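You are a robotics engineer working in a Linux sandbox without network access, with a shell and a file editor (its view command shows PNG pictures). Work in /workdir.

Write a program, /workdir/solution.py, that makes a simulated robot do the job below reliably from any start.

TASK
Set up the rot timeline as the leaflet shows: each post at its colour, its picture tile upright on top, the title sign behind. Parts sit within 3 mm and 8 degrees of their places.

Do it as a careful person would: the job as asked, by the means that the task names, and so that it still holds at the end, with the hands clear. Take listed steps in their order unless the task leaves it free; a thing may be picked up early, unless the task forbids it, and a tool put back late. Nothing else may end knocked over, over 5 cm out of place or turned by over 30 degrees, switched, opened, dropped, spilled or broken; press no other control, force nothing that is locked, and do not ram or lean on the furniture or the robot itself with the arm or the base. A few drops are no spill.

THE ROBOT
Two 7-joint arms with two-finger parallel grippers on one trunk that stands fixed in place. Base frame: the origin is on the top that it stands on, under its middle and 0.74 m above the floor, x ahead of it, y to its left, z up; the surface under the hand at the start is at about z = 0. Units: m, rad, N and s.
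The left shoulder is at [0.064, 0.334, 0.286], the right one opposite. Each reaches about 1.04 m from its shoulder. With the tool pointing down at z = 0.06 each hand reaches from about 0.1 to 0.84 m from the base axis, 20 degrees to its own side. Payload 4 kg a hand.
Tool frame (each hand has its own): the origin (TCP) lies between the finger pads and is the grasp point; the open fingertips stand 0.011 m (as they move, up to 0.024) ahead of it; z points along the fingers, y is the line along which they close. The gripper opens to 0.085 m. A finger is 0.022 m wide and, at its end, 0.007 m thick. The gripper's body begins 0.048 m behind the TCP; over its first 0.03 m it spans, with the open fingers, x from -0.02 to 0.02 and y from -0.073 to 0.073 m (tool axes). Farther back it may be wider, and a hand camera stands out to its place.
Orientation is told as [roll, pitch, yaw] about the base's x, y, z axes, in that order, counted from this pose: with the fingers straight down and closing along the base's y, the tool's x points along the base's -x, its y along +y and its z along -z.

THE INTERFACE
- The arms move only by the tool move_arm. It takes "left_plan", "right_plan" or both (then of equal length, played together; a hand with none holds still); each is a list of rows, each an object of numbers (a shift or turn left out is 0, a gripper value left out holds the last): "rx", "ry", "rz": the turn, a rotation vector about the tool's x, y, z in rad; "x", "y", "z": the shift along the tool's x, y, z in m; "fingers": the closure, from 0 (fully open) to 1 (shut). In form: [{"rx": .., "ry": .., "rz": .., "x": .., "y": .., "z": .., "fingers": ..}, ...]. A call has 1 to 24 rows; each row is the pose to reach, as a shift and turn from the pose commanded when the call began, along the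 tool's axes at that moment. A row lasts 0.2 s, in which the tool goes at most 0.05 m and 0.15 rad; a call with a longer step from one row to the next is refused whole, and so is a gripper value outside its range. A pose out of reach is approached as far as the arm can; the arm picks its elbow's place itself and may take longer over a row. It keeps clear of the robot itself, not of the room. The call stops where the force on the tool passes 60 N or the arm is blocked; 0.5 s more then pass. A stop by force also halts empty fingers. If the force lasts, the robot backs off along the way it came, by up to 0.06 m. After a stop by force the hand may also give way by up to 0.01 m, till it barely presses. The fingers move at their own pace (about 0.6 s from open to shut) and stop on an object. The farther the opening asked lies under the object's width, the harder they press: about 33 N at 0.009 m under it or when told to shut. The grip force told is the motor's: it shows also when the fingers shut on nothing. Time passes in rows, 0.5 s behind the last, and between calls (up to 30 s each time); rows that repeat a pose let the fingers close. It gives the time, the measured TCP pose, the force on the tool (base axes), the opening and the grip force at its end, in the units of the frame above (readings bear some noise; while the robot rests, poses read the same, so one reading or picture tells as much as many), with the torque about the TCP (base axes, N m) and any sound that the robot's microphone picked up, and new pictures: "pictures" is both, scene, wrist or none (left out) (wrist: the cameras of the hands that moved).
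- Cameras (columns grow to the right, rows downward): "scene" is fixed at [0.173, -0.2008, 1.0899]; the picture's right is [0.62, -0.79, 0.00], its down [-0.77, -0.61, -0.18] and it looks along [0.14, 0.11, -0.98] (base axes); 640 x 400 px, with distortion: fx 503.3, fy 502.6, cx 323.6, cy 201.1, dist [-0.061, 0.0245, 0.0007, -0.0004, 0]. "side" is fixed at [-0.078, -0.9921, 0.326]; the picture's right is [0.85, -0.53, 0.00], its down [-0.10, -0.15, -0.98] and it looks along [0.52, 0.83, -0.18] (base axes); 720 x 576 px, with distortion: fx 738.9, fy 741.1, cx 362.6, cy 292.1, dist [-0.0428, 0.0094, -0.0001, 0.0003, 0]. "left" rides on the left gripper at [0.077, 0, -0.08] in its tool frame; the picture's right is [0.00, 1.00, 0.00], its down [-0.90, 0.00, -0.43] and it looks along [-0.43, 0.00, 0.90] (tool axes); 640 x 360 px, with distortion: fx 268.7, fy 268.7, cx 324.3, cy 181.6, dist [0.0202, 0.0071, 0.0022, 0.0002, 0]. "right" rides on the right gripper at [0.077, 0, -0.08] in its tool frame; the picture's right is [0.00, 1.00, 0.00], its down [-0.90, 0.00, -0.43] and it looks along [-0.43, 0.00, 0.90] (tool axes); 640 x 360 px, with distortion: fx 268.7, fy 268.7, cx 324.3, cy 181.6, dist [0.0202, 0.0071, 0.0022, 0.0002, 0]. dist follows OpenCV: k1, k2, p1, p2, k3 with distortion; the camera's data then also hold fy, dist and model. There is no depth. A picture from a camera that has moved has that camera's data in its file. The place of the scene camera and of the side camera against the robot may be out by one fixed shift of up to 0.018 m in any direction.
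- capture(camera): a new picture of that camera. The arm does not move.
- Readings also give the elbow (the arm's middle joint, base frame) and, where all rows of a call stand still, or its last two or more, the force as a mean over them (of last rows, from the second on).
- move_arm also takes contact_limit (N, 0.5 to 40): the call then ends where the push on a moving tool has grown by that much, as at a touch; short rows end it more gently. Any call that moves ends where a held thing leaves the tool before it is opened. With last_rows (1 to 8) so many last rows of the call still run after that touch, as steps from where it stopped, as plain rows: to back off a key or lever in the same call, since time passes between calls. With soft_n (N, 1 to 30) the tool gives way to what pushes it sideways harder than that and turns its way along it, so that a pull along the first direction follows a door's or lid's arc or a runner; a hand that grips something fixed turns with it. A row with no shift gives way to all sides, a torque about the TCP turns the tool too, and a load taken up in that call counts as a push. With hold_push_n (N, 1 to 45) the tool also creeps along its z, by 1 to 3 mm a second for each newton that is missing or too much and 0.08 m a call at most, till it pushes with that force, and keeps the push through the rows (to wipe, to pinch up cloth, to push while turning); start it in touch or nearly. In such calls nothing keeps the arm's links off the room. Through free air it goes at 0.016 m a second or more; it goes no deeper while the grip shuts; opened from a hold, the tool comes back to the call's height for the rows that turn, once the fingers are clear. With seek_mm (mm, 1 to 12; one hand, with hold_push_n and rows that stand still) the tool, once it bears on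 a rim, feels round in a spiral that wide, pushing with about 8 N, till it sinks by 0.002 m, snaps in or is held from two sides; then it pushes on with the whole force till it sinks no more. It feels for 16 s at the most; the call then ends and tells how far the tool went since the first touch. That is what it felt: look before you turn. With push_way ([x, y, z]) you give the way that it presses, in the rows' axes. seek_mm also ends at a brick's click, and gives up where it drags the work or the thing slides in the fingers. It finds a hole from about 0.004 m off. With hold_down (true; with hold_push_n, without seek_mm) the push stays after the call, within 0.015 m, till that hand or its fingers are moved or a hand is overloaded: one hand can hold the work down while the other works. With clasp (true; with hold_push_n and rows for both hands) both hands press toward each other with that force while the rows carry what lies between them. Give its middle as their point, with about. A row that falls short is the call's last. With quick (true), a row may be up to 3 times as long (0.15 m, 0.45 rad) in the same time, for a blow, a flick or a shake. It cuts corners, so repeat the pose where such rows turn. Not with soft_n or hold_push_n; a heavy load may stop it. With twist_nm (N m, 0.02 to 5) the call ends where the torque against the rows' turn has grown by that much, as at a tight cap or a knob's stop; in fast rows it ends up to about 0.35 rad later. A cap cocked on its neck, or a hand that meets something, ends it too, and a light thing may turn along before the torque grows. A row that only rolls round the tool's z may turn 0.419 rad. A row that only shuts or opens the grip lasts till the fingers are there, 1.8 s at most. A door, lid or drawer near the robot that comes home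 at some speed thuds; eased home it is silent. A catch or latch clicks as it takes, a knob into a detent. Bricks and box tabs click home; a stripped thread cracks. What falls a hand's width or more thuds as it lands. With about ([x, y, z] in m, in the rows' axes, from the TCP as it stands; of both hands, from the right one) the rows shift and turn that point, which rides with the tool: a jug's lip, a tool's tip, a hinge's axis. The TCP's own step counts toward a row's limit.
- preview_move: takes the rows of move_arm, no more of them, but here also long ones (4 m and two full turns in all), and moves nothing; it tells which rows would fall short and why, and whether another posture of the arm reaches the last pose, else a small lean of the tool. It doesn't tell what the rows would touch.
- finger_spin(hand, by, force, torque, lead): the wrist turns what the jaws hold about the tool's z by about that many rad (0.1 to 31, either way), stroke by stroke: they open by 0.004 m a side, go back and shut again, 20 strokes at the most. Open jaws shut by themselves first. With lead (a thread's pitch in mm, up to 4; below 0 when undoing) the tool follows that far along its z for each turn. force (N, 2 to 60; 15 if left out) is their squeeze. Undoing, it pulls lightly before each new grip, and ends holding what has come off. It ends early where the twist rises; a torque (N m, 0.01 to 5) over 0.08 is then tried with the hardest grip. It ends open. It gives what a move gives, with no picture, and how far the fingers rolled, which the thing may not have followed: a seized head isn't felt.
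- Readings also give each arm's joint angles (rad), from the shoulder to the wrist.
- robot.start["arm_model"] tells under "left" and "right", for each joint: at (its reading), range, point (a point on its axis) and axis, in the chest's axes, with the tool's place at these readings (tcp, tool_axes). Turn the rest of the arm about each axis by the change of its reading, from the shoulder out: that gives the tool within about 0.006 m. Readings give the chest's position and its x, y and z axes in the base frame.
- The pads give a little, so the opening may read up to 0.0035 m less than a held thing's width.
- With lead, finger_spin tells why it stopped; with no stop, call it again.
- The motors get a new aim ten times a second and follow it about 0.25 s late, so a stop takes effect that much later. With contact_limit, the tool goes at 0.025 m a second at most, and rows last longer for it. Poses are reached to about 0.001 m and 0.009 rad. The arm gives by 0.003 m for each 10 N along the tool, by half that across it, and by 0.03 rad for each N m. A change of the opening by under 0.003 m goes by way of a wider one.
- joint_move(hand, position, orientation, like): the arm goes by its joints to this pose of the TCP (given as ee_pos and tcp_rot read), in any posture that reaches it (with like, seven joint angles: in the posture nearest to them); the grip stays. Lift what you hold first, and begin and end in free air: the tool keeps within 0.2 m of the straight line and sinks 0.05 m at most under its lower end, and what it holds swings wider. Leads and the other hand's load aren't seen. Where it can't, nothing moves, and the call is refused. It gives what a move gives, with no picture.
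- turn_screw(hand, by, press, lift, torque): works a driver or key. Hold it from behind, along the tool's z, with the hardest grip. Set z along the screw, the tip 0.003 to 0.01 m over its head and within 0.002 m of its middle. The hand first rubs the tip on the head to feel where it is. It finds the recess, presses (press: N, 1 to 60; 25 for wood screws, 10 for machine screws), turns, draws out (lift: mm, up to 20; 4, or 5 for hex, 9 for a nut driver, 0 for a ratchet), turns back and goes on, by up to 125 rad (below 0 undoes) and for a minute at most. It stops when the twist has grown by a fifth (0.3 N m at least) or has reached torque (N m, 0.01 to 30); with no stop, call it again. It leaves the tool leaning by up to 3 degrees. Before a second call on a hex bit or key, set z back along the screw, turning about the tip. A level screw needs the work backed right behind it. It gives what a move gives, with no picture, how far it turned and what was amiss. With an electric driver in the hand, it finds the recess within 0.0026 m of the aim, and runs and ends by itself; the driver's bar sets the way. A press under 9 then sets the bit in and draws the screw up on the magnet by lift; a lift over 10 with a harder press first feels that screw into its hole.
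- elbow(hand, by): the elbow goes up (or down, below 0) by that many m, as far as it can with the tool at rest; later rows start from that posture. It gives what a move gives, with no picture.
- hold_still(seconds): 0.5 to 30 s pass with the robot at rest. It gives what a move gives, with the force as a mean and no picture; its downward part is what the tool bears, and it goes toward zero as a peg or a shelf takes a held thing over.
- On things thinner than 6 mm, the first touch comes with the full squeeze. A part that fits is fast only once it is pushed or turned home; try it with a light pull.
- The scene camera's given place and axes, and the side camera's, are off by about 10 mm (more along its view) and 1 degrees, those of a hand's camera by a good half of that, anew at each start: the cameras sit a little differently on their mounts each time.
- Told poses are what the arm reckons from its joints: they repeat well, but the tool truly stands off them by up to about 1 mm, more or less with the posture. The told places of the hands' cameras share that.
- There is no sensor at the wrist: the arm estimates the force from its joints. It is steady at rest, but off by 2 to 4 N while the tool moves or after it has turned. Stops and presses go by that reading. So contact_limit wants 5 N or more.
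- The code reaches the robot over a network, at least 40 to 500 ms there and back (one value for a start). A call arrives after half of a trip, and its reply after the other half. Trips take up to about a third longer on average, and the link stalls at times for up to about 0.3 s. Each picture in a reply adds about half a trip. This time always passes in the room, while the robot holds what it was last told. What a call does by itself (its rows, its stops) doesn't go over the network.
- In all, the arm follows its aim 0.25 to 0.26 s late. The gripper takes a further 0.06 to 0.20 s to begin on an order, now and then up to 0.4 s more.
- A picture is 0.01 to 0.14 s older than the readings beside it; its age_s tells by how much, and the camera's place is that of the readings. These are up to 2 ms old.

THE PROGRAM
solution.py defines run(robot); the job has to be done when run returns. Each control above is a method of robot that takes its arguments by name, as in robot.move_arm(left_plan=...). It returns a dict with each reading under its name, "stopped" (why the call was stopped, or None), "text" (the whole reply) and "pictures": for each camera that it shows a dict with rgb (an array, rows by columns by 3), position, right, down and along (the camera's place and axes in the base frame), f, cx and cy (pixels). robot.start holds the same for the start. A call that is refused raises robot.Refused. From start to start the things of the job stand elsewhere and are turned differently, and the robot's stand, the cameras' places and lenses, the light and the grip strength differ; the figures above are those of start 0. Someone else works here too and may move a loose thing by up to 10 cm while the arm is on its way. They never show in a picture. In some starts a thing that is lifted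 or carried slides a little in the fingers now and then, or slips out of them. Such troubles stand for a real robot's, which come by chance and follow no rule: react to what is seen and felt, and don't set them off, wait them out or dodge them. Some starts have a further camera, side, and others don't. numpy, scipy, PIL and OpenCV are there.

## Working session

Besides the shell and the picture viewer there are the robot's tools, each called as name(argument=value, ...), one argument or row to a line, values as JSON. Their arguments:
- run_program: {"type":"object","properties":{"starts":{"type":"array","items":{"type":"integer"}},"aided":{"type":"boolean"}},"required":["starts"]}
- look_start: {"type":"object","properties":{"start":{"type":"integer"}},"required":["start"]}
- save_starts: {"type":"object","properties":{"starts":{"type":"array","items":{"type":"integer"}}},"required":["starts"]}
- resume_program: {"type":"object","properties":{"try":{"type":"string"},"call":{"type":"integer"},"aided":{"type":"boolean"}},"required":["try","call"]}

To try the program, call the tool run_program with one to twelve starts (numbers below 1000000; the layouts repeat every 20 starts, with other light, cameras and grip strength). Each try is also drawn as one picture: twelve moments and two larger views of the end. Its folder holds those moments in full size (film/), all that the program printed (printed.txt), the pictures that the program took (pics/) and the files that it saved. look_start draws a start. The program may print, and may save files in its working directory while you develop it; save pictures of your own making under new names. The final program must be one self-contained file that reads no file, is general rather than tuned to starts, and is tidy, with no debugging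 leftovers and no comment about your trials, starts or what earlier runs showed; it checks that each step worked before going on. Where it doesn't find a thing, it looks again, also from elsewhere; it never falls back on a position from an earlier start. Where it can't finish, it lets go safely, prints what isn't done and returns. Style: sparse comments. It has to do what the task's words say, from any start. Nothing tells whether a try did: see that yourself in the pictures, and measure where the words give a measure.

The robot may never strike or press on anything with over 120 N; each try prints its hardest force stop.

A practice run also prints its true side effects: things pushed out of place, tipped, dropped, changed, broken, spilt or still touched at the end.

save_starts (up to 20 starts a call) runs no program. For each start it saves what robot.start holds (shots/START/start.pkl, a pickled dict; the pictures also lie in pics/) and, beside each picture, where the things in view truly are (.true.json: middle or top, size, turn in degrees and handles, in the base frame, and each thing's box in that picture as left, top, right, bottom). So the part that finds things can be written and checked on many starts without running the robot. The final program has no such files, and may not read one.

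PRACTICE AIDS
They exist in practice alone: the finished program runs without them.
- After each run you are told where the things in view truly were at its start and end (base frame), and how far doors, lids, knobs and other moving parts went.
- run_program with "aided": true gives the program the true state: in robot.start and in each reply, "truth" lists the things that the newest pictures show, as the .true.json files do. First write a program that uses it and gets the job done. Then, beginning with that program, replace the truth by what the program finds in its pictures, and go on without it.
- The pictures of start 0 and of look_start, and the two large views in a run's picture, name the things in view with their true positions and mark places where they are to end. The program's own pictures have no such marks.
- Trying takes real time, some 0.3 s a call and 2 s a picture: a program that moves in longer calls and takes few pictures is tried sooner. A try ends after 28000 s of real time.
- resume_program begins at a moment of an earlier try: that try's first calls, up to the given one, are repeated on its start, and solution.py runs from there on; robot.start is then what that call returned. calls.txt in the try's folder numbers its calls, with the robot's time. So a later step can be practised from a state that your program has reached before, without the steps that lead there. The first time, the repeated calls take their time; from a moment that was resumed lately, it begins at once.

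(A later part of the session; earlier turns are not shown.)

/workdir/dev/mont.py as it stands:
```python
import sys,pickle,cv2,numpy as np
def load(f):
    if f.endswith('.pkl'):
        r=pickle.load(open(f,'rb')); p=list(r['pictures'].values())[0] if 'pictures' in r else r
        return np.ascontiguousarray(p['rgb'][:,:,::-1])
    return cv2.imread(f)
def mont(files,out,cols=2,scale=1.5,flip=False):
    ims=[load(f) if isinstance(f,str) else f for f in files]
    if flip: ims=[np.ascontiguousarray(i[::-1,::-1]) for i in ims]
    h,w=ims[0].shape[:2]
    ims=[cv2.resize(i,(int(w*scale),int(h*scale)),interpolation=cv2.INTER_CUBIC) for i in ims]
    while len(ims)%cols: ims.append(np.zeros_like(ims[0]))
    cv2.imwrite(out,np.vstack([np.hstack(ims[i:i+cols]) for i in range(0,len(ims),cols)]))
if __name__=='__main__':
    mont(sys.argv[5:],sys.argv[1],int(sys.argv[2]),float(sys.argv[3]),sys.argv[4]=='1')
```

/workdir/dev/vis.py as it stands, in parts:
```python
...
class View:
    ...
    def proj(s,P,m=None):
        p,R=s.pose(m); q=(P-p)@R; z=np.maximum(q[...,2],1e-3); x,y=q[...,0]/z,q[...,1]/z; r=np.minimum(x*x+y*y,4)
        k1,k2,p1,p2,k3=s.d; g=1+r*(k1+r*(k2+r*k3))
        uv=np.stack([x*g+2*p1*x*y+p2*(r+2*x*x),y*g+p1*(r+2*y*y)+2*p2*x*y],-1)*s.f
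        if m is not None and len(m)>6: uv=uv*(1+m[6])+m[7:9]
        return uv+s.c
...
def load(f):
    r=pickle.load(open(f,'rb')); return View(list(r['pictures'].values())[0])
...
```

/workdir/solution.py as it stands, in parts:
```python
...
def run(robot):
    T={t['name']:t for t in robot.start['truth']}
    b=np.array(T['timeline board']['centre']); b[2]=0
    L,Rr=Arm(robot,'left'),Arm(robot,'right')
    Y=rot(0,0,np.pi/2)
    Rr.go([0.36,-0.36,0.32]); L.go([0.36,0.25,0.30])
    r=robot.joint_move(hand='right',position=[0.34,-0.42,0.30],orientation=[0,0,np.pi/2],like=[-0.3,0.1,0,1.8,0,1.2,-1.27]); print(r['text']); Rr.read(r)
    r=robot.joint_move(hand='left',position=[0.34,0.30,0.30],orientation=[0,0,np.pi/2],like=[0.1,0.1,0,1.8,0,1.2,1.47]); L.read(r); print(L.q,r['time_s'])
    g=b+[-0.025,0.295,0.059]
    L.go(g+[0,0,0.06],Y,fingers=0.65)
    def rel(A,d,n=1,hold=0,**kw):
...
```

View /workdir/pics/a.png

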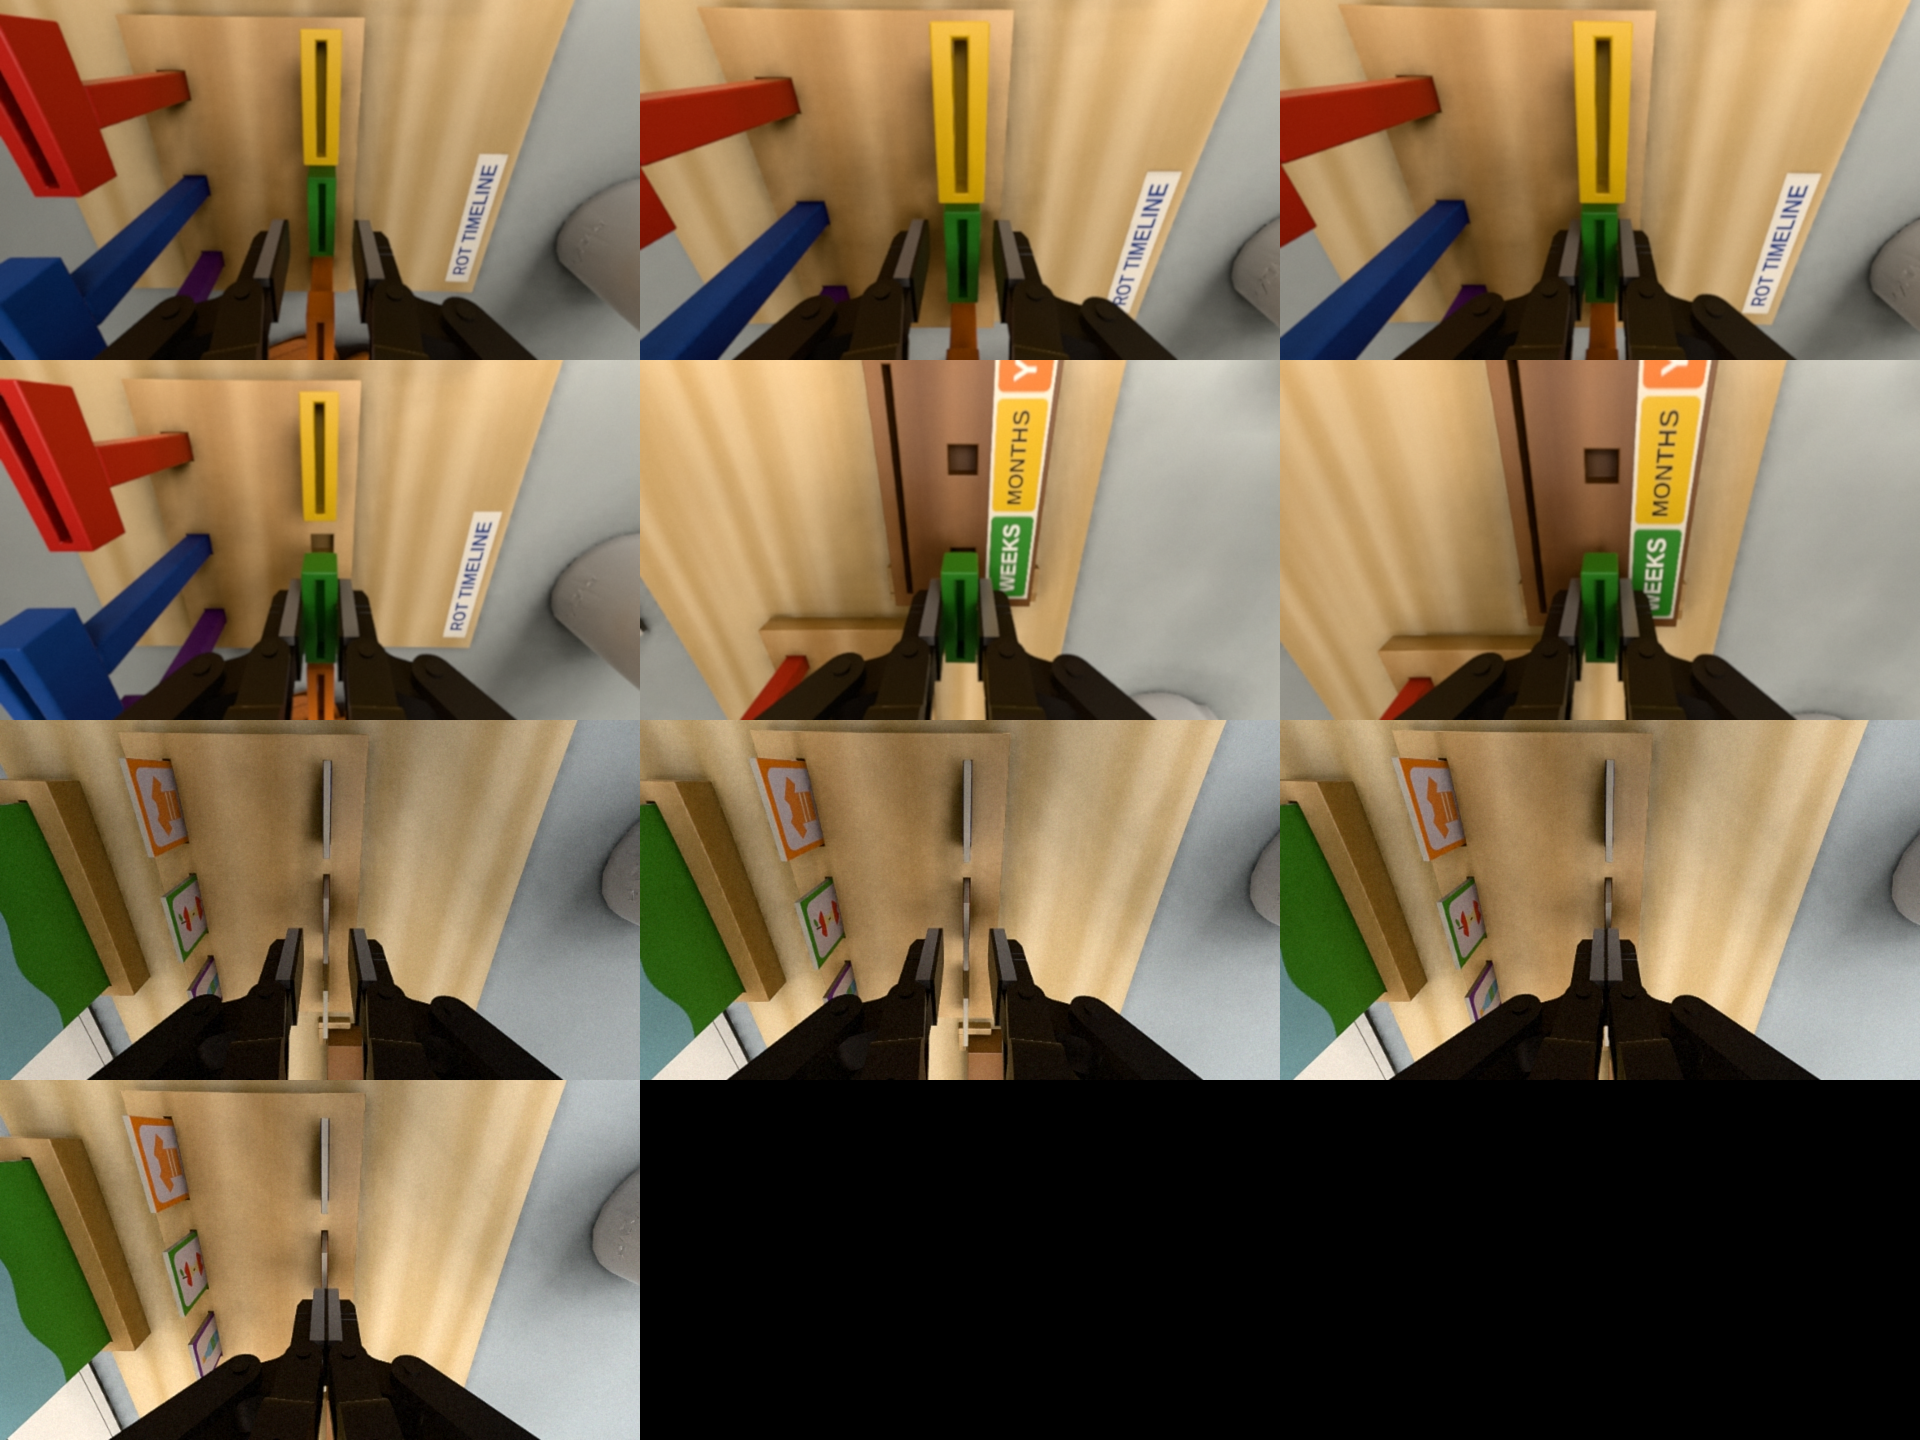

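```bash
cd /workdir; R=$(ls -d runs/*|tail -1); sed -n 3,28p $R/printed.txt | cut -c1-300; ls $R/film; python3 dev/mont.py pics/a.png 2 1.2 0 shots/1/pics/000_side.png shots/10/pics/000_side.png shots/8/pics/000_side.png shots/6/pics/000_side.png; python3 dev/mont.py pics/b.png 2 1.2 0 shots/{0,15,17,12}/pics/000_scene.png
```

```text
time_s: 5.7
left_ee_pos: [0.3598, 0.2497, 0.3002]
left_tcp_rot: [0.002, -0.002, 0.0]
left_force: [1.0, 0.2, 1.0]
left_moment: [-0.12, 0.26, 0.0]
left_opening: 0.0852
left_grip_force: 0.1
left_joint angles: [-0.777, 0.112, -1.124, 1.833, 0.108, 1.262, 2.765]
left_elbow: [0.0829, 0.3649, 0.7051]
right_ee_pos: [0.3459, -0.3709, 0.3329]
right_tcp_rot: [0.021, -0.031, -0.272]
right_force: [0.9, 0.2, -1.8]
right_moment: [-0.01, 0.22, 0.04]
right_opening: 0.0852
right_grip_force: 0.2
right_joint angles: [1.81, -0.784, 0.995, 1.868, 0.661, 1.7, 2.011]
right_elbow: [0.1369, -0.6129, 0.588]
the right forearm leant on something, up to 46 N
chest position: [0.0001, 0.0, 0.2858]
chest axes: [[1.0, 0.0, 0.0], [0.0, 1.0, 0.0], [0.0, 0.0, 1.0]]
stops so far: 1
stopped (right hand): the arm was blocked (forearm on something outside); the commanded pose is now the measured one
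[-0.019, -0.037, -0.117, 1.922, -0.003, 1.258, 1.47] 10.2
left to [0.285 0.285 0.119] at [0.2842 0.2847 0.1192] [0.003, -0.001, 1.566] f [-0.5  0.4 -1.5] w 0.0295 q [0.119, 0.175, -0.086, 2.44, 0.031, 0.531, 1.346] stop None t 11.8
rel [0. 0. 0.] got [0.1 0.1 0.3] p [0.2843 0.2848 0.1195] [0.002, 0.0, 1.566] [-0.5 -0.2 -2.5] None 12.5
rel [0. 0. 0.] got [0.1 0.  0. ] p [0.2844 0.2848 0.1195] [0.002, 0.0, 1.566] [-0.7 -0.3 -2. ] None 13.3
00_0s.png
01_6s.png
02_17s.png
03_23s.png
04_28s.png
05_34s.png
06_45s.png
07_51s.png
08_57s.png
09_62s.png
10_73s.png
11_75s.png
```

View /workdir/pics/a.png

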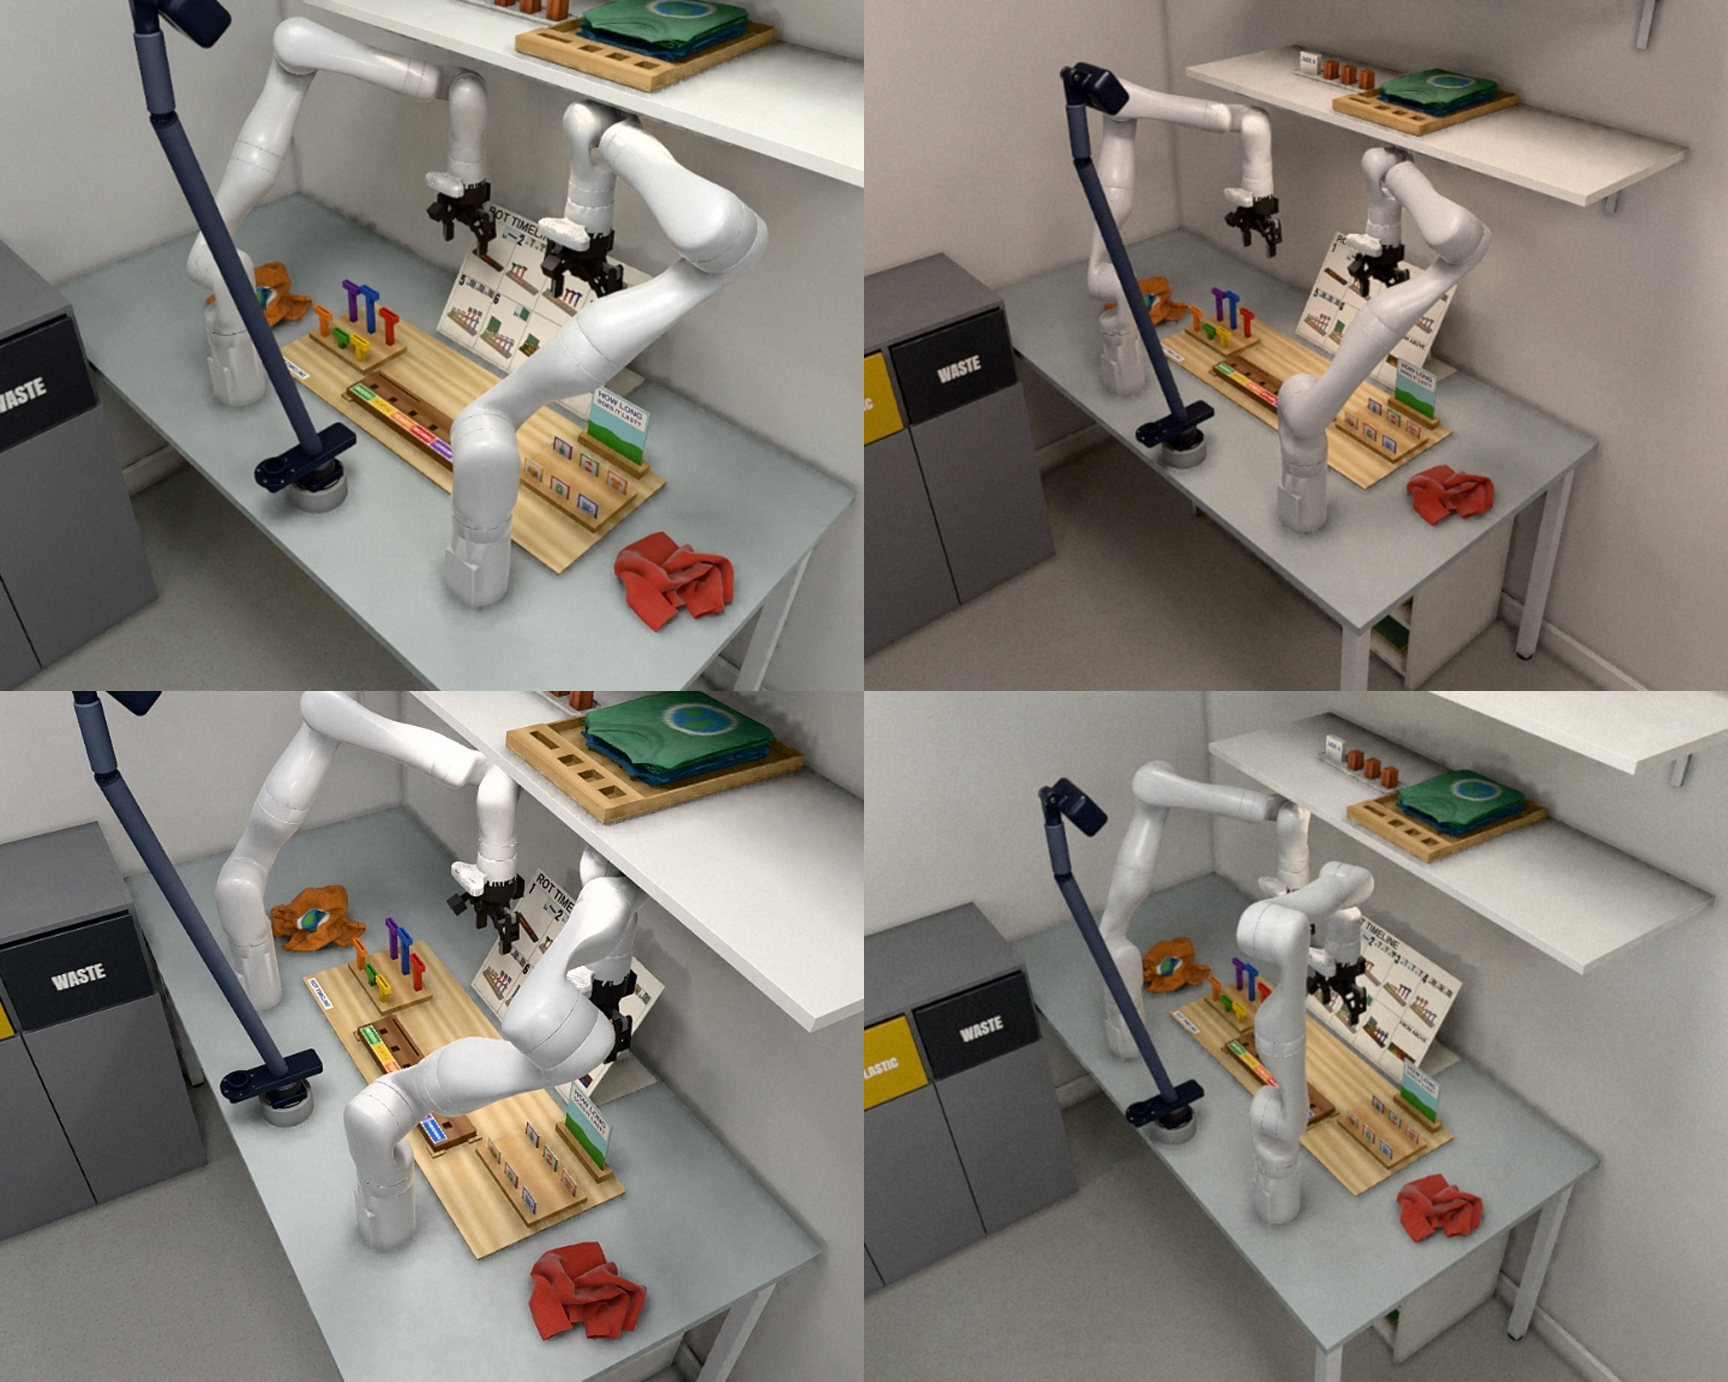

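View /workdir/runs/004_start1/film.png

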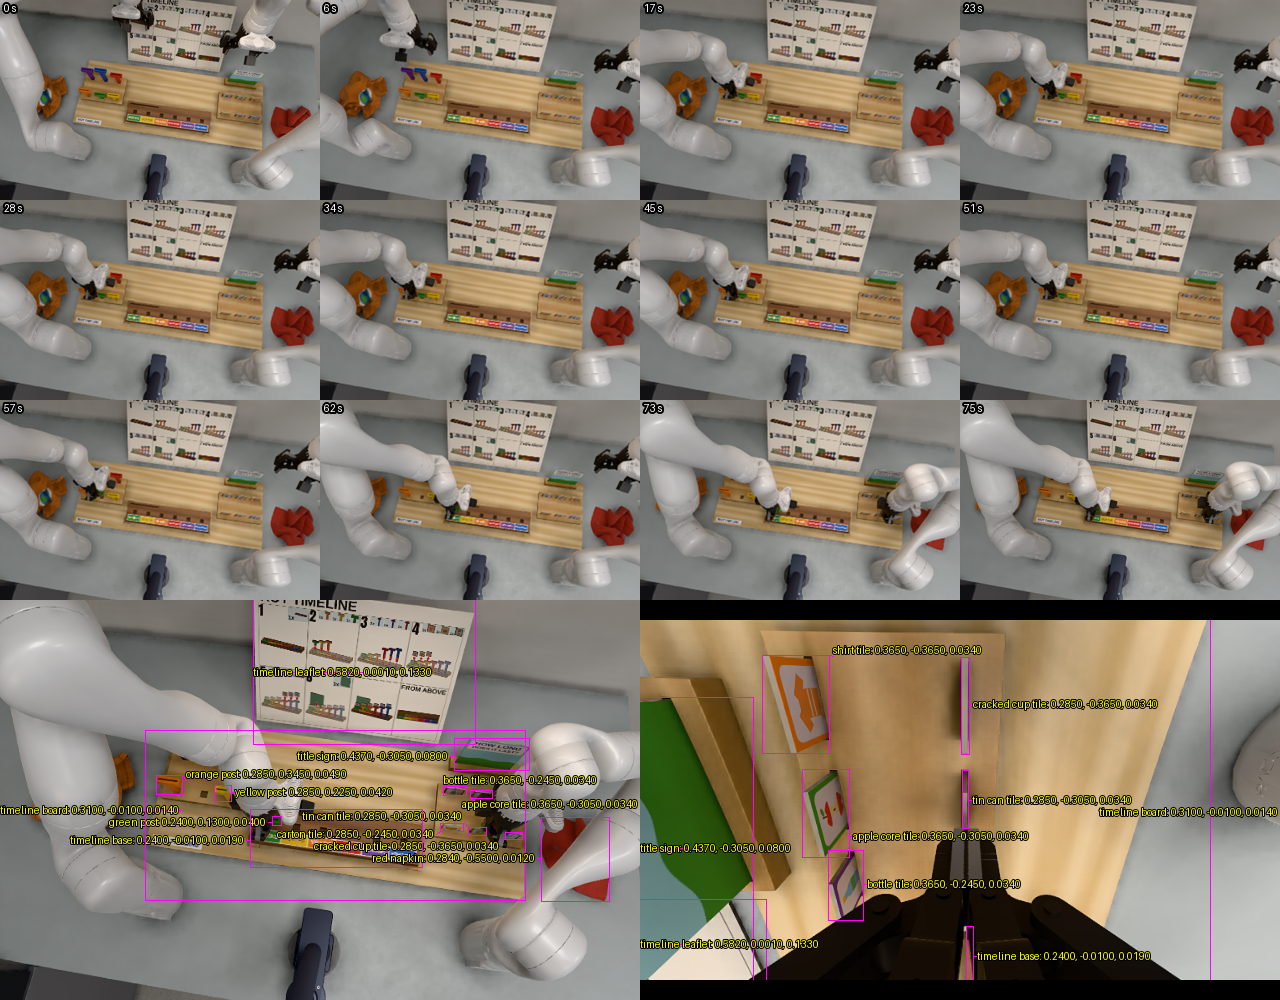

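```bash
cd /workdir; cat > dev/shelf.py <<'E'
import sys; sys.path.insert(0,'dev')
from vis import *
B={10:(0.36,0.04),6:(0.36,-0.01),8:(0.31,-0.06)}
V={s:View(pickle.load(open(f'shots/{s}/start.pkl','rb'))['pictures']['side']) for s in B}
for name,obs in {'FL top':{10:(269.2,56.7),6:(288.3,45.8)},'FR top':{10:(600,162.5),6:(600,226.7),8:(677.5,271.7)},'FR bot':{10:(600,171),6:(600,235.8),8:(677.5,284)}}.items():
    r=least_squares(lambda P:np.concatenate([V[s].proj(P+[*B[s],0])-np.array(uv) for s,uv in obs.items()]),[0.1,0,0.6]); print(name,r.x.round(3),r.fun.round(1))
E
python3 dev/shelf.py; python3 -c "
import pickle,numpy as np
np.set_printoptions(precision=4,suppress=True,linewidth=200)
for s in [0,1,2]:
  st=pickle.load(open(f'shots/{s}/start.pkl','rb'))
  for h in ['left','right']:
    m=st['arm_model'][h];print(h,m['at']);print(np.array(m['point']).T+np.array(st['chest position'])[:,None])
"
```

```text
FL top [-0.022  0.339  0.76 ] [-3.7 -1.7  3.5  1.7]
FR top [-0.001 -0.691  0.744] [-5.7 -1.7  1.7 -0.3  1.8  1.7]
FR bot [ 0.005 -0.692  0.724] [-5.1 -1.1  2.1 -1.2  1.3  1.8]
left [0.80896, 0.41521, -0.04294, 1.42087, 0.01868, 1.30568, 2.28813]
[[ 0.0598  0.0637  0.1269  0.1807  0.3082  0.3753  0.3753]
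 [ 0.33    0.3337  0.2767  0.2111  0.0554 -0.0218 -0.0218]
 [ 0.1573  0.2856  0.4781  0.6708  0.6163  0.5886  0.4211]]
right [-1.61059, 0.1028, -0.52814, 1.68756, 0.05236, 1.36415, -2.06769]
[[ 0.0598  0.0544  0.0472  0.052   0.1549  0.2045  0.2048]
 [-0.33   -0.3298 -0.3511 -0.3697 -0.5461 -0.6372 -0.6372]
 [ 0.1573  0.2856  0.4949  0.7045  0.6623  0.6407  0.4733]]
left [-0.1508, 0.64717, -0.88052, 1.44304, 0.50737, 1.28683, 2.37068]
[[0.0601 0.0593 0.1838 0.3059 0.4462 0.5191 0.5193]
 [0.33   0.3353 0.3607 0.3751 0.2311 0.1602 0.1601]
 [0.1575 0.2858 0.4537 0.6245 0.5693 0.5397 0.3722]]
right [2.43316, -0.70599, 1.36328, 1.69838, 0.68853, 1.605, 2.03802]
[[ 0.0601  0.0636  0.1714  0.2706  0.3601  0.4077  0.4076]
 [-0.33   -0.3259 -0.4099 -0.4966 -0.3086 -0.214  -0.2137]
 [ 0.1575  0.2858  0.4459  0.6101  0.6216  0.6254  0.4579]]
left [-0.21468, 0.2536, -0.70895, 1.68372, 0.17209, 1.26798, 2.61258]
[[0.0598 0.0587 0.1089 0.1575 0.3263 0.4134 0.4133]
 [0.3301 0.3354 0.3528 0.3585 0.2523 0.2011 0.2009]
 [0.1576 0.2859 0.4896 0.6943 0.6332 0.6016 0.4341]]
right [0.37542, 0.19967, -0.34523, 1.57237, 0.06789, 1.38282, 2.41414]
[[ 0.0598  0.0618  0.1029  0.1376  0.2863  0.364   0.3636]
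 [-0.3299 -0.3349 -0.3255 -0.3054 -0.1646 -0.0953 -0.0953]
 [ 0.1576  0.2859  0.4921  0.6988  0.66    0.64    0.4726]]
```

```bash
cd /workdir; cat > dev/base.py <<'E'
import numpy as np, cv2, pickle
from scipy.spatial.transform import Rotation as Rot
R0=np.diag([-1.,1,-1])
def rot(r=0,p=0,y=0): return Rot.from_euler('xyz',[r,p,y]).as_matrix()@R0
def rz(a): return Rot.from_rotvec([0,0,a]).as_matrix()
def wrap(a): return (a+np.pi)%(2*np.pi)-np.pi
LOG={}
class Arm:
    def __init__(s,robot,side):
        s.robot,s.side=robot,side; s.sign=1 if side=='left' else -1; s.sh=np.array([0.06,0.33*s.sign,0.286]); s.read(robot.start); s.C=s.R
    def read(s,r):
        s.r=r; s.p=np.array(r[s.side+'_ee_pos']); s.R=rot(*r[s.side+'_tcp_rot']); s.f=np.array(r[s.side+'_force']); s.w=r[s.side+'_opening']; s.q=np.array(r[s.side+'_joint angles'])
        if 'leant' in r['text'] or (r['stopped'] and 'as much as was asked' not in r['stopped']): print('!!!',r['stopped'],[l for l in r['text'].split('\n') if 'leant' in l])
    def go(s,p=None,R=None,width=None,step=0.04,wind=False,**kw):
        p0,C=s.p,s.C
        p=p0 if p is None else np.array(p,float); R=C if R is None else R
        turn=wrap(np.arctan2(R[1,1],R[0,1])-np.arctan2(C[1,1],C[0,1]))
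        if wind:
            b=np.arctan2(*(p-s.sh)[1::-1])-np.arctan2(*(p0-s.sh)[1::-1])
            q=s.q[6]-s.sign*(turn-b); turn-=s.sign*(wrap(q)-q)
        w=Rot.from_matrix(C.T@rz(-turn)@R).as_rotvec()
        n=int(max(1,np.ceil(np.linalg.norm(p-p0)/step),np.ceil((np.linalg.norm(w)+abs(turn))/0.14)))
        P=[(p0+(p-p0)*t,rz(turn*t)@C@Rot.from_rotvec(w*t).as_matrix()) for t in np.arange(n+1)/n]
        for k in range(0,n,20):
            a,A=P[k]
            rows=[dict(zip(['x','y','z','rx','ry','rz'],map(float,np.r_[A.T@(b-a),Rot.from_matrix(A.T@B).as_rotvec()]))) for b,B in P[k+1:k+21]]
            if width is not None:
                for r in rows: r['fingers']=float(np.clip(1-width/0.085,0,1))
            r=s.robot.move_arm(**{s.side+'_plan':rows},**kw); s.read(r)
            if r['stopped']: break
        s.C=R
        print(s.side,'to',p.round(4),'err',((s.p-p)*1000).round(1),(Rot.from_matrix(s.R@R.T).as_rotvec()*1000).round(0),'f',s.f,'w',s.w,'q',s.q.round(2),(r['stopped'] or '')[:60],r['time_s'])
        return r
    def posture(s,yaw):
        p=[0.31,0.33*s.sign,0.22]
        s.go([min(s.p[0],0.33),s.p[1],min(s.p[2],0.28)]); s.go(p)
        s.read(s.robot.elbow(hand=s.side,by=0.3)); print('elbow',s.q,s.p,s.r[s.side+'_elbow'],s.r['time_s'])
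        like=np.array([0,0,0,2.2,0,0.94,wrap(np.pi-s.sign*yaw)]); q0=s.q.copy()
        s.read(s.robot.joint_move(hand=s.side,position=p,orientation=[0,0,yaw],like=like.tolist())); s.C=rot(0,0,yaw)
        print('posture',s.q,s.p,s.r['time_s'])
    def shot(s,name):
        r=s.robot.capture(camera=s.side); s.read(r); LOG[name]={k:v for k,v in r.items()}; return r
E
cat dev/base.py > solution.py; cat >> solution.py <<'E'
COL='green yellow orange red purple blue'.split()
TIL=['apple core','carton','shirt','tin can','bottle','cracked cup']
def tr(r,name):
    for t in r['truth']:
        if t['name']==name: return t
def move(A,name,top,R,wopen,dz,h,dest,depth,zc,lane,wind=False):
    A.go([*A.p[:2],max(A.p[2],0.18)]); A.go([*top[:2],0.19],R,width=wopen,wind=True)
    A.go(top+[0,0,0.04]); A.go(top+[0,0,0.035]); A.shot(name+'_0')
    g=top+[0,0,dz]; A.go(g,step=0.015); A.go(width=0); r=A.shot(name+'_1'); off=A.p-top
    def rep(r,tag):
        t=tr(r,name); print('  >>',name,tag,t and ((np.array(t['centre'])+[0,0,h/2]+off-A.p)*1000).round(0),t and (t.get('yaw'),t.get('tilt'),t['centre']),A.w)
    rep(r,'gripped')
    A.go(A.p+[0,0,0.02],step=0.01); A.go([*A.p[:2],zc]); rep(A.shot(name+'_2'),'lifted')
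    tgt=dest+[0,0,h]+off
    A.go([lane,A.p[1],zc]); A.go([lane,tgt[1],zc],wind=True); A.go([*tgt[:2],zc]); A.go(tgt+[0,0,0.012]); A.go(tgt+[0,0,0.008]); rep(A.shot(name+'_3'),'hover')
    if A.w<0.001: return
    for dx,dy in [(0,0),(1,0),(-1,0),(0,1),(0,-1),(1,1),(-1,1),(1,-1),(-1,-1)]:
        o=np.array([dx,dy,0])*0.0009
        A.go(tgt+o+[0,0,0.002]); r=A.go(tgt+o-[0,0,0.004],step=0.0015,contact_limit=6)
        if A.p[2]<tgt[2]-0.0028: break
        if (dx,dy)==(0,0): A.shot(name+'_b')
        A.go(tgt+o+[0,0,0.004])
    else: print('  >> FAILED',name)
    A.go(A.p-[0,0,depth],step=0.0015,contact_limit=8); print('  >> depth',tgt[2]-A.p[2],'try',dx,dy)
    A.go(width=wopen); A.go(A.p+[0,0,0.035]); print('  >> end',tr(A.shot(name+'_4'),name))
def run(robot):
    T={t['name']:t for t in robot.start['truth']}
    b=np.array(T['timeline board']['centre']); b[2]=0; k=b+[-0.07,0,0.03]
    L,Rr=Arm(robot,'left'),Arm(robot,'right')
    Y=rot(0,0,np.pi/2)
    try:
        Rr.posture(np.pi/2); L.posture(np.pi/2)
        LOG['scene']=robot.capture(camera='scene'); LOG['b']=b
        def cal(A):
            A.go(k+[0.03,0.06*A.sign,0.16],rot(0,0,0),wind=True); A.shot(A.side+'_c0')
            A.go(k+[0.02,0.03*A.sign,0.14],rot(0,0,np.pi/2),wind=True); A.shot(A.side+'_c1')
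        cal(L); L.go(b+[0.015,0.33,0.2]); L.shot('left_rack')
        for i,c in enumerate(COL):
            h=0.048+0.014*i; top=b+[[-.025,.295,0],[-.025,.235,0],[-.025,.355,0],[.055,.235,0],[.055,.355,0],[.055,.295,0]][i]+[0,0,0.011+h]
            move(L,c+' post',top,Y,0.032,0.008,h,k+[0,0.14-0.056*i,0],0.02,h+(0.15 if i in(0,4) else 0.06) if i else 0.16,b[0]+0.015)
        L.go([*L.p[:2],0.22]); L.go([0.31,0.40,0.22])
        Rr.go([0.31,-0.2,0.22]);cal(Rr); Rr.go(b+[0.0,-0.26,0.2]); Rr.shot('right_rack')
        for i,c in enumerate(TIL):
            top=b+[[.055,-.295,0],[-.025,-.235,0],[.055,-.355,0],[-.025,-.295,0],[.055,-.235,0],[-.025,-.355,0]][i]+[0,0,0.054]
            edge=i in (1,2,5)
            move(Rr,c+' tile',top,rot(0,0,0) if edge else Y,0.05 if edge else 0.018,0.007,0.04,k+[0,0.14-0.056*i,0.034+0.014*i],0.014,0.2,b[0]+0.015)
        move(Rr,'title sign',b+[0.127,-0.295,0.147],Y,0.02,0.002,0.135,k+[0.033,0.105,0],0.02,0.19,b[0]+0.127-0.01)
    finally:
        pickle.dump(LOG,open('log.pkl','wb'))
E
```

```text
(no output)
```

run_program(
  starts=[1],
  aided=true,
)

```text
start 1: the program crashed; ended at 33 s after 11 calls; force stops 0; side effects: none; picture: runs/005_start1/film.png
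truly, at the start (base frame, m): green post middle [0.285, 0.285, 0.035], turned -90.0 degrees; apple core tile middle [0.365, -0.305, 0.034], turned -90.0 degrees; yellow post middle [0.285, 0.225, 0.042], turned -90.0 degrees; carton tile middle [0.285, -0.245, 0.034], turned -90.0 degrees; orange post middle [0.285, 0.345, 0.049], turned -90.0 degrees; shirt tile middle [0.365, -0.365, 0.034], turned -90.0 degrees; red post middle [0.365, 0.225, 0.056], turned -90.0 degrees; tin can tile middle [0.285, -0.305, 0.034], turned -90.0 degrees; purple post middle [0.365, 0.345, 0.063], turned -90.0 degrees; bottle tile middle [0.365, -0.245, 0.034], turned -90.0 degrees; blue post middle [0.365, 0.285, 0.07], turned -90.0 degrees; cracked cup tile middle [0.285, -0.365, 0.034], turned -90.0 degrees; title sign middle [0.437, -0.305, 0.08], turned -90.0 degrees; timeline leaflet middle [0.582, 0.001, 0.133], turned -90.0 degrees; timeline board middle [0.31, -0.01, 0.014], turned -90.0 degrees; timeline base middle [0.24, -0.01, 0.019], turned -90.0 degrees
truly, at the end (base frame, m): green post middle [0.285, 0.285, 0.035], turned -90.0 degrees; apple core tile middle [0.365, -0.305, 0.034], turned -90.0 degrees; yellow post middle [0.285, 0.225, 0.042], turned -90.0 degrees; carton tile middle [0.285, -0.245, 0.034], turned -90.0 degrees; orange post middle [0.285, 0.345, 0.049], turned -90.0 degrees; shirt tile middle [0.365, -0.365, 0.034], turned -90.0 degrees; red post middle [0.365, 0.225, 0.056], turned -90.0 degrees; tin can tile middle [0.285, -0.305, 0.034], turned -90.0 degrees; purple post middle [0.365, 0.345, 0.063], turned -90.0 degrees; bottle tile middle [0.365, -0.245, 0.034], turned -90.0 degrees; blue post middle [0.365, 0.285, 0.07], turned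 -90.0 degrees; cracked cup tile middle [0.285, -0.365, 0.034], turned -90.0 degrees; title sign middle [0.437, -0.305, 0.08], turned -90.0 degrees; timeline base middle [0.24, -0.01, 0.019], turned -90.0 degrees; timeline board middle [0.31, -0.01, 0.014], turned -90.0 degrees; red napkin middle [0.284, -0.55, 0.012], its own corners [[0.316, -0.576, 0.001], [0.272, -0.624, 0.021], [0.232, -0.586, 0.012], [0.36, -0.469, 0.001]], 33% lying open
right to [ 0.33   -0.2133  0.28  ] err [-0.5 -0.6 -0.5] [-2. -5. -0.] f [0.1 0.2 0.8] w 0.0852 q [ 2.3  -0.66  1.21  1.98  0.62  1.45  1.89]  1.2
right to [ 0.31 -0.33  0.22] err [ 0.5  0.4 -0.3] [ 3. -2.  0.] f [ 0.1  0.  -1.1] w 0.0852 q [ 1.96 -0.87  1.11  2.22  0.76  1.45  1.98]  2.6
elbow [ 1.44  -0.222  1.276  2.218  0.251  1.002  2.833] [ 0.3103 -0.3296  0.2207] [0.059, -0.4169, 0.6982] 5.4
posture [ 0.19  -0.031  0.188  2.199  0.01   0.97  -1.576] [ 0.3103 -0.3304  0.2202] 18.8
left to [0.33   0.1604 0.2302] err [ 0.4  0.1 -0.5] [2. 0. 0.] f [ 1.3 -0.4 -0.2] w 0.0852 q [-0.33  0.26 -1.08  1.98  0.27  1.05  2.28]  21.2
left to [0.31 0.33 0.22] err [ 0.4 -0.6  0.7] [2. 2. 0.] f [ 1.  -0.6  0.9] w 0.0852 q [-1.49  0.08 -1.52  2.16  0.1   0.98  3.06]  23.9
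elbow [-1.489  0.079 -1.52   2.162  0.096  0.976  3.058] [0.3104 0.3294 0.2207] [0.0511, 0.357, 0.7061] 24.9
posture [-4.500e-02 -2.100e-02 -4.200e-02  2.190e+00  2.000e-03  9.740e-01
  1.573e+00] [0.3101 0.3298 0.2199] 29.9
left to [0.27 0.05 0.19] err [0.  0.  0.4] [ 2.  4. -2.] f [ 1.2 -0.4  0.4] w 0.0852 q [ 0.52  0.29 -0.5   1.97  0.17  0.92  2.04]  33.1
Traceback (most recent call last):
  File "solution.py", line 79, in run
    cal(L); L.go(b+[0.015,0.33,0.2]); L.shot('left_rack')
    ~~~^^^
  File "solution.py", line 77, in cal
    A.go(k+[0.03,0.06*A.sign,0.16],rot(0,0,0),wind=True); A.shot(A.side+'_c0')
                                                          ~~~~~~^^^^^^^^^^^^^^
  File "solution.py", line 42, in shot
    r=s.robot.capture(camera=s.side); s.read(r); LOG[name]={k:v for k,v in r.items()}; return r
                                      ~~~~~~^^^
  File "solution.py", line 12, in read
    s.r=r; s.p=np.array(r[s.side+'_ee_pos']); s.R=rot(*r[s.side+'_tcp_rot']); s.f=np.array(r[s.side+'_force']); s.w=r[s.side+'_opening']; s.q=np.array(r[s.side+'_joint angles'])
                        ~^^^^^^^^^^^^^^^^^^
KeyError: 'left_ee_pos'
```

```bash
cd /workdir; R=$(ls -d runs/*|tail -1); echo $R; grep '>>\|!!!\|elbow\|posture' $R/printed.txt | cut -c1-170
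```

```text
runs/005_start1
elbow [ 1.44  -0.222  1.276  2.218  0.251  1.002  2.833] [ 0.3103 -0.3296  0.2207] [0.059, -0.4169, 0.6982] 5.4
posture [ 0.19  -0.031  0.188  2.199  0.01   0.97  -1.576] [ 0.3103 -0.3304  0.2202] 18.8
elbow [-1.489  0.079 -1.52   2.162  0.096  0.976  3.058] [0.3104 0.3294 0.2207] [0.0511, 0.357, 0.7061] 24.9
posture [-4.500e-02 -2.100e-02 -4.200e-02  2.190e+00  2.000e-03  9.740e-01
```

```bash
cd /workdir; sed -i 's/r=s.robot.capture(camera=s.side); s.read(r); LOG\[name\]={k:v for k,v in r.items()}; return r/r=s.robot.capture(camera=s.side); LOG[name]={**s.r,**r}; return r/' dev/base.py solution.py
```

```text
(no output)
```

run_program(
  starts=[1],
  aided=true,
)

```text
start 1: the program ran to its end; ended at 420 s after 357 calls; force stops 0; side effects: none; picture: runs/006_start1/film.png
truly, at the start (base frame, m): green post middle [0.285, 0.285, 0.035], turned -90.0 degrees; apple core tile middle [0.365, -0.305, 0.034], turned -90.0 degrees; yellow post middle [0.285, 0.225, 0.042], turned -90.0 degrees; carton tile middle [0.285, -0.245, 0.034], turned -90.0 degrees; orange post middle [0.285, 0.345, 0.049], turned -90.0 degrees; shirt tile middle [0.365, -0.365, 0.034], turned -90.0 degrees; red post middle [0.365, 0.225, 0.056], turned -90.0 degrees; tin can tile middle [0.285, -0.305, 0.034], turned -90.0 degrees; purple post middle [0.365, 0.345, 0.063], turned -90.0 degrees; bottle tile middle [0.365, -0.245, 0.034], turned -90.0 degrees; blue post middle [0.365, 0.285, 0.07], turned -90.0 degrees; cracked cup tile middle [0.285, -0.365, 0.034], turned -90.0 degrees; title sign middle [0.437, -0.305, 0.08], turned -90.0 degrees; timeline leaflet middle [0.582, 0.001, 0.133], turned -90.0 degrees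; timeline board middle [0.31, -0.01, 0.014], turned -90.0 degrees; timeline base middle [0.24, -0.01, 0.019], turned -90.0 degrees
truly, at the end (base frame, m): green post middle [0.239, 0.13, 0.04], turned -90.0 degrees; apple core tile middle [0.241, 0.13, 0.074], turned -90.0 degrees; yellow post middle [0.299, 0.073, 0.029], turned -90.0 degrees; carton tile middle [0.217, 0.079, 0.032], turned -89.0 degrees; orange post middle [0.239, 0.017, 0.054], turned -90.0 degrees; shirt tile middle [0.239, 0.017, 0.102], turned -90.0 degrees; red post middle [0.24, -0.038, 0.061], turned -90.0 degrees; tin can tile middle [0.24, -0.038, 0.116], turned -90.0 degrees; purple post middle [0.239, -0.095, 0.068], turned -90.0 degrees; bottle tile middle [0.238, -0.095, 0.13], turned -90.0 degrees; blue post middle [0.239, -0.151, 0.075], turned -90.0 degrees; cracked cup tile middle [0.238, -0.151, 0.144], turned -90.0 degrees; title sign middle [0.307, 0.092, 0.038], turned -89.0 degrees; timeline base middle [0.239, -0.011, 0.019], turned -90.0 degrees; timeline board middle [0.31, -0.01, 0.014], turned -90.0 degrees; orange t-shirt middle [0.254, 0.557, 0.03], its own corners (two of the hem, then the upper outer ends) [[0.286, 0.568, 0.009], [0.26, 0.575, 0.001], [0.196, 0.643, 0.001], [0.281, 0.457, 0.002]], the middle of its top edge [0.21, 0.54, 0.002], 22% lying open
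6  0.07  1.73 -0.07  0.83 -2.6 ] stopped in row 5 (right hand): the force on the tool changed 405.2
right to [0.2744 0.0959 0.1708] err [0.9 3.2 3.9] [133. -46.  14.] f [0.6 2.2 9. ] w 0.0029 q [ 1.13  0.45  0.06  1.75 -0.07  0.81 -2.59]  406.0
right to [0.2726 0.0959 0.1688] err [1.1 2.3 5.4] [138. -55.  15.] f [ 1.8  3.1 16.9] w 0.0029 q [ 1.14  0.44  0.07  1.76 -0.06  0.79 -2.6 ]  406.8
right to [0.2726 0.0959 0.1628] err [ 1.7  3.1 11.7] [139. -58.  15.] f [-1.   0.5  4.4] w 0.0029 q [ 1.15  0.44  0.07  1.76 -0.06  0.79 -2.6 ] stopped in row 4 (right hand): the force on the tool changed 408.3
right to [0.2726 0.0959 0.1708] err [1.2 2.3 3.4] [146. -64.  16.] f [-2.   1.9 11.6] w 0.0029 q [ 1.15  0.43  0.07  1.78 -0.06  0.77 -2.6 ]  409.1
right to [0.2744 0.0941 0.1688] err [3.6 1.6 0.9] [153. -85.  20.] f [2.4 1.8 9.9] w 0.0036 q [ 1.16  0.43  0.08  1.8  -0.05  0.74 -2.61]  409.9
right to [0.2744 0.0941 0.1628] err [4.6 1.5 6.1] [ 151. -101.   18.] f [4.4 1.9 1.3] w 0.0031 q [ 1.18  0.43  0.09  1.81 -0.03  0.72 -2.62] stopped in row 4 (right hand): the force on the tool changed 411.4
right to [0.2744 0.0941 0.1708] err [0.8 0.9 0.6] [ 157. -105.   20.] f [5.3 2.1 2.2] w 0.0031 q [ 1.18  0.42  0.09  1.82 -0.03  0.72 -2.63]  412.2
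right to [0.2726 0.0941 0.1688] err [0.8 0.4 1.6] [ 159. -114.   21.] f [6.1 1.7 4.7] w 0.0036 q [ 1.2   0.42  0.1   1.83 -0.02  0.7  -2.65]  412.9
right to [0.2726 0.0941 0.1628] err [2.  1.8 6.4] [ 156. -126.   21.] f [2.1 0.8 1.9] w 0.0031 q [ 1.21  0.42  0.11  1.83 -0.    0.7  -2.66] stopped in row 6 (right hand): the force on the tool changed 414.7
right to [0.2726 0.0941 0.1708] err [-0.7  0.   0.3] [ 161. -128.   23.] f [2.3 2.5 2.6] w 0.0031 q [ 1.22  0.41  0.11  1.84 -0.    0.69 -2.66]  415.5
  >> FAILED title sign
right to [0.2719 0.0941 0.1511] err [ 1.5  1.  16.7] [ 159. -140.   24.] f [ 2.6 -0.3  1.3] w 0.0031 q [ 1.23  0.42  0.12  1.85  0.01  0.68 -2.68] stopped in row 8 (right hand): the force on the tool changed 417.6
  >> depth -0.0010000000000000009 try -1 -1
right to [0.2734 0.0951 0.1678] err [-1.8 -0.4 -1.2] [ 157. -114.   22.] f [ 0.5 -1.4 -1. ] w 0.0199 q [ 1.2   0.42  0.1   1.84 -0.02  0.7  -2.65]  418.8
right to [0.2716 0.0947 0.2016] err [-4.  -6.5 -0.6] [ 159. -114.   22.] f [ 0.7 -1.   0.2] w 0.0199 q [ 1.21  0.35  0.11  1.81 -0.01  0.78 -2.65]  419.6
  >> end {'name': 'title sign', 'centre': [0.307, 0.092, 0.038], 'size': [0.12, 0.003, 0.135], 'yaw': -89.0, 'tilt': 65, 'foot_top_z': [0.008, 0.068]}
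```

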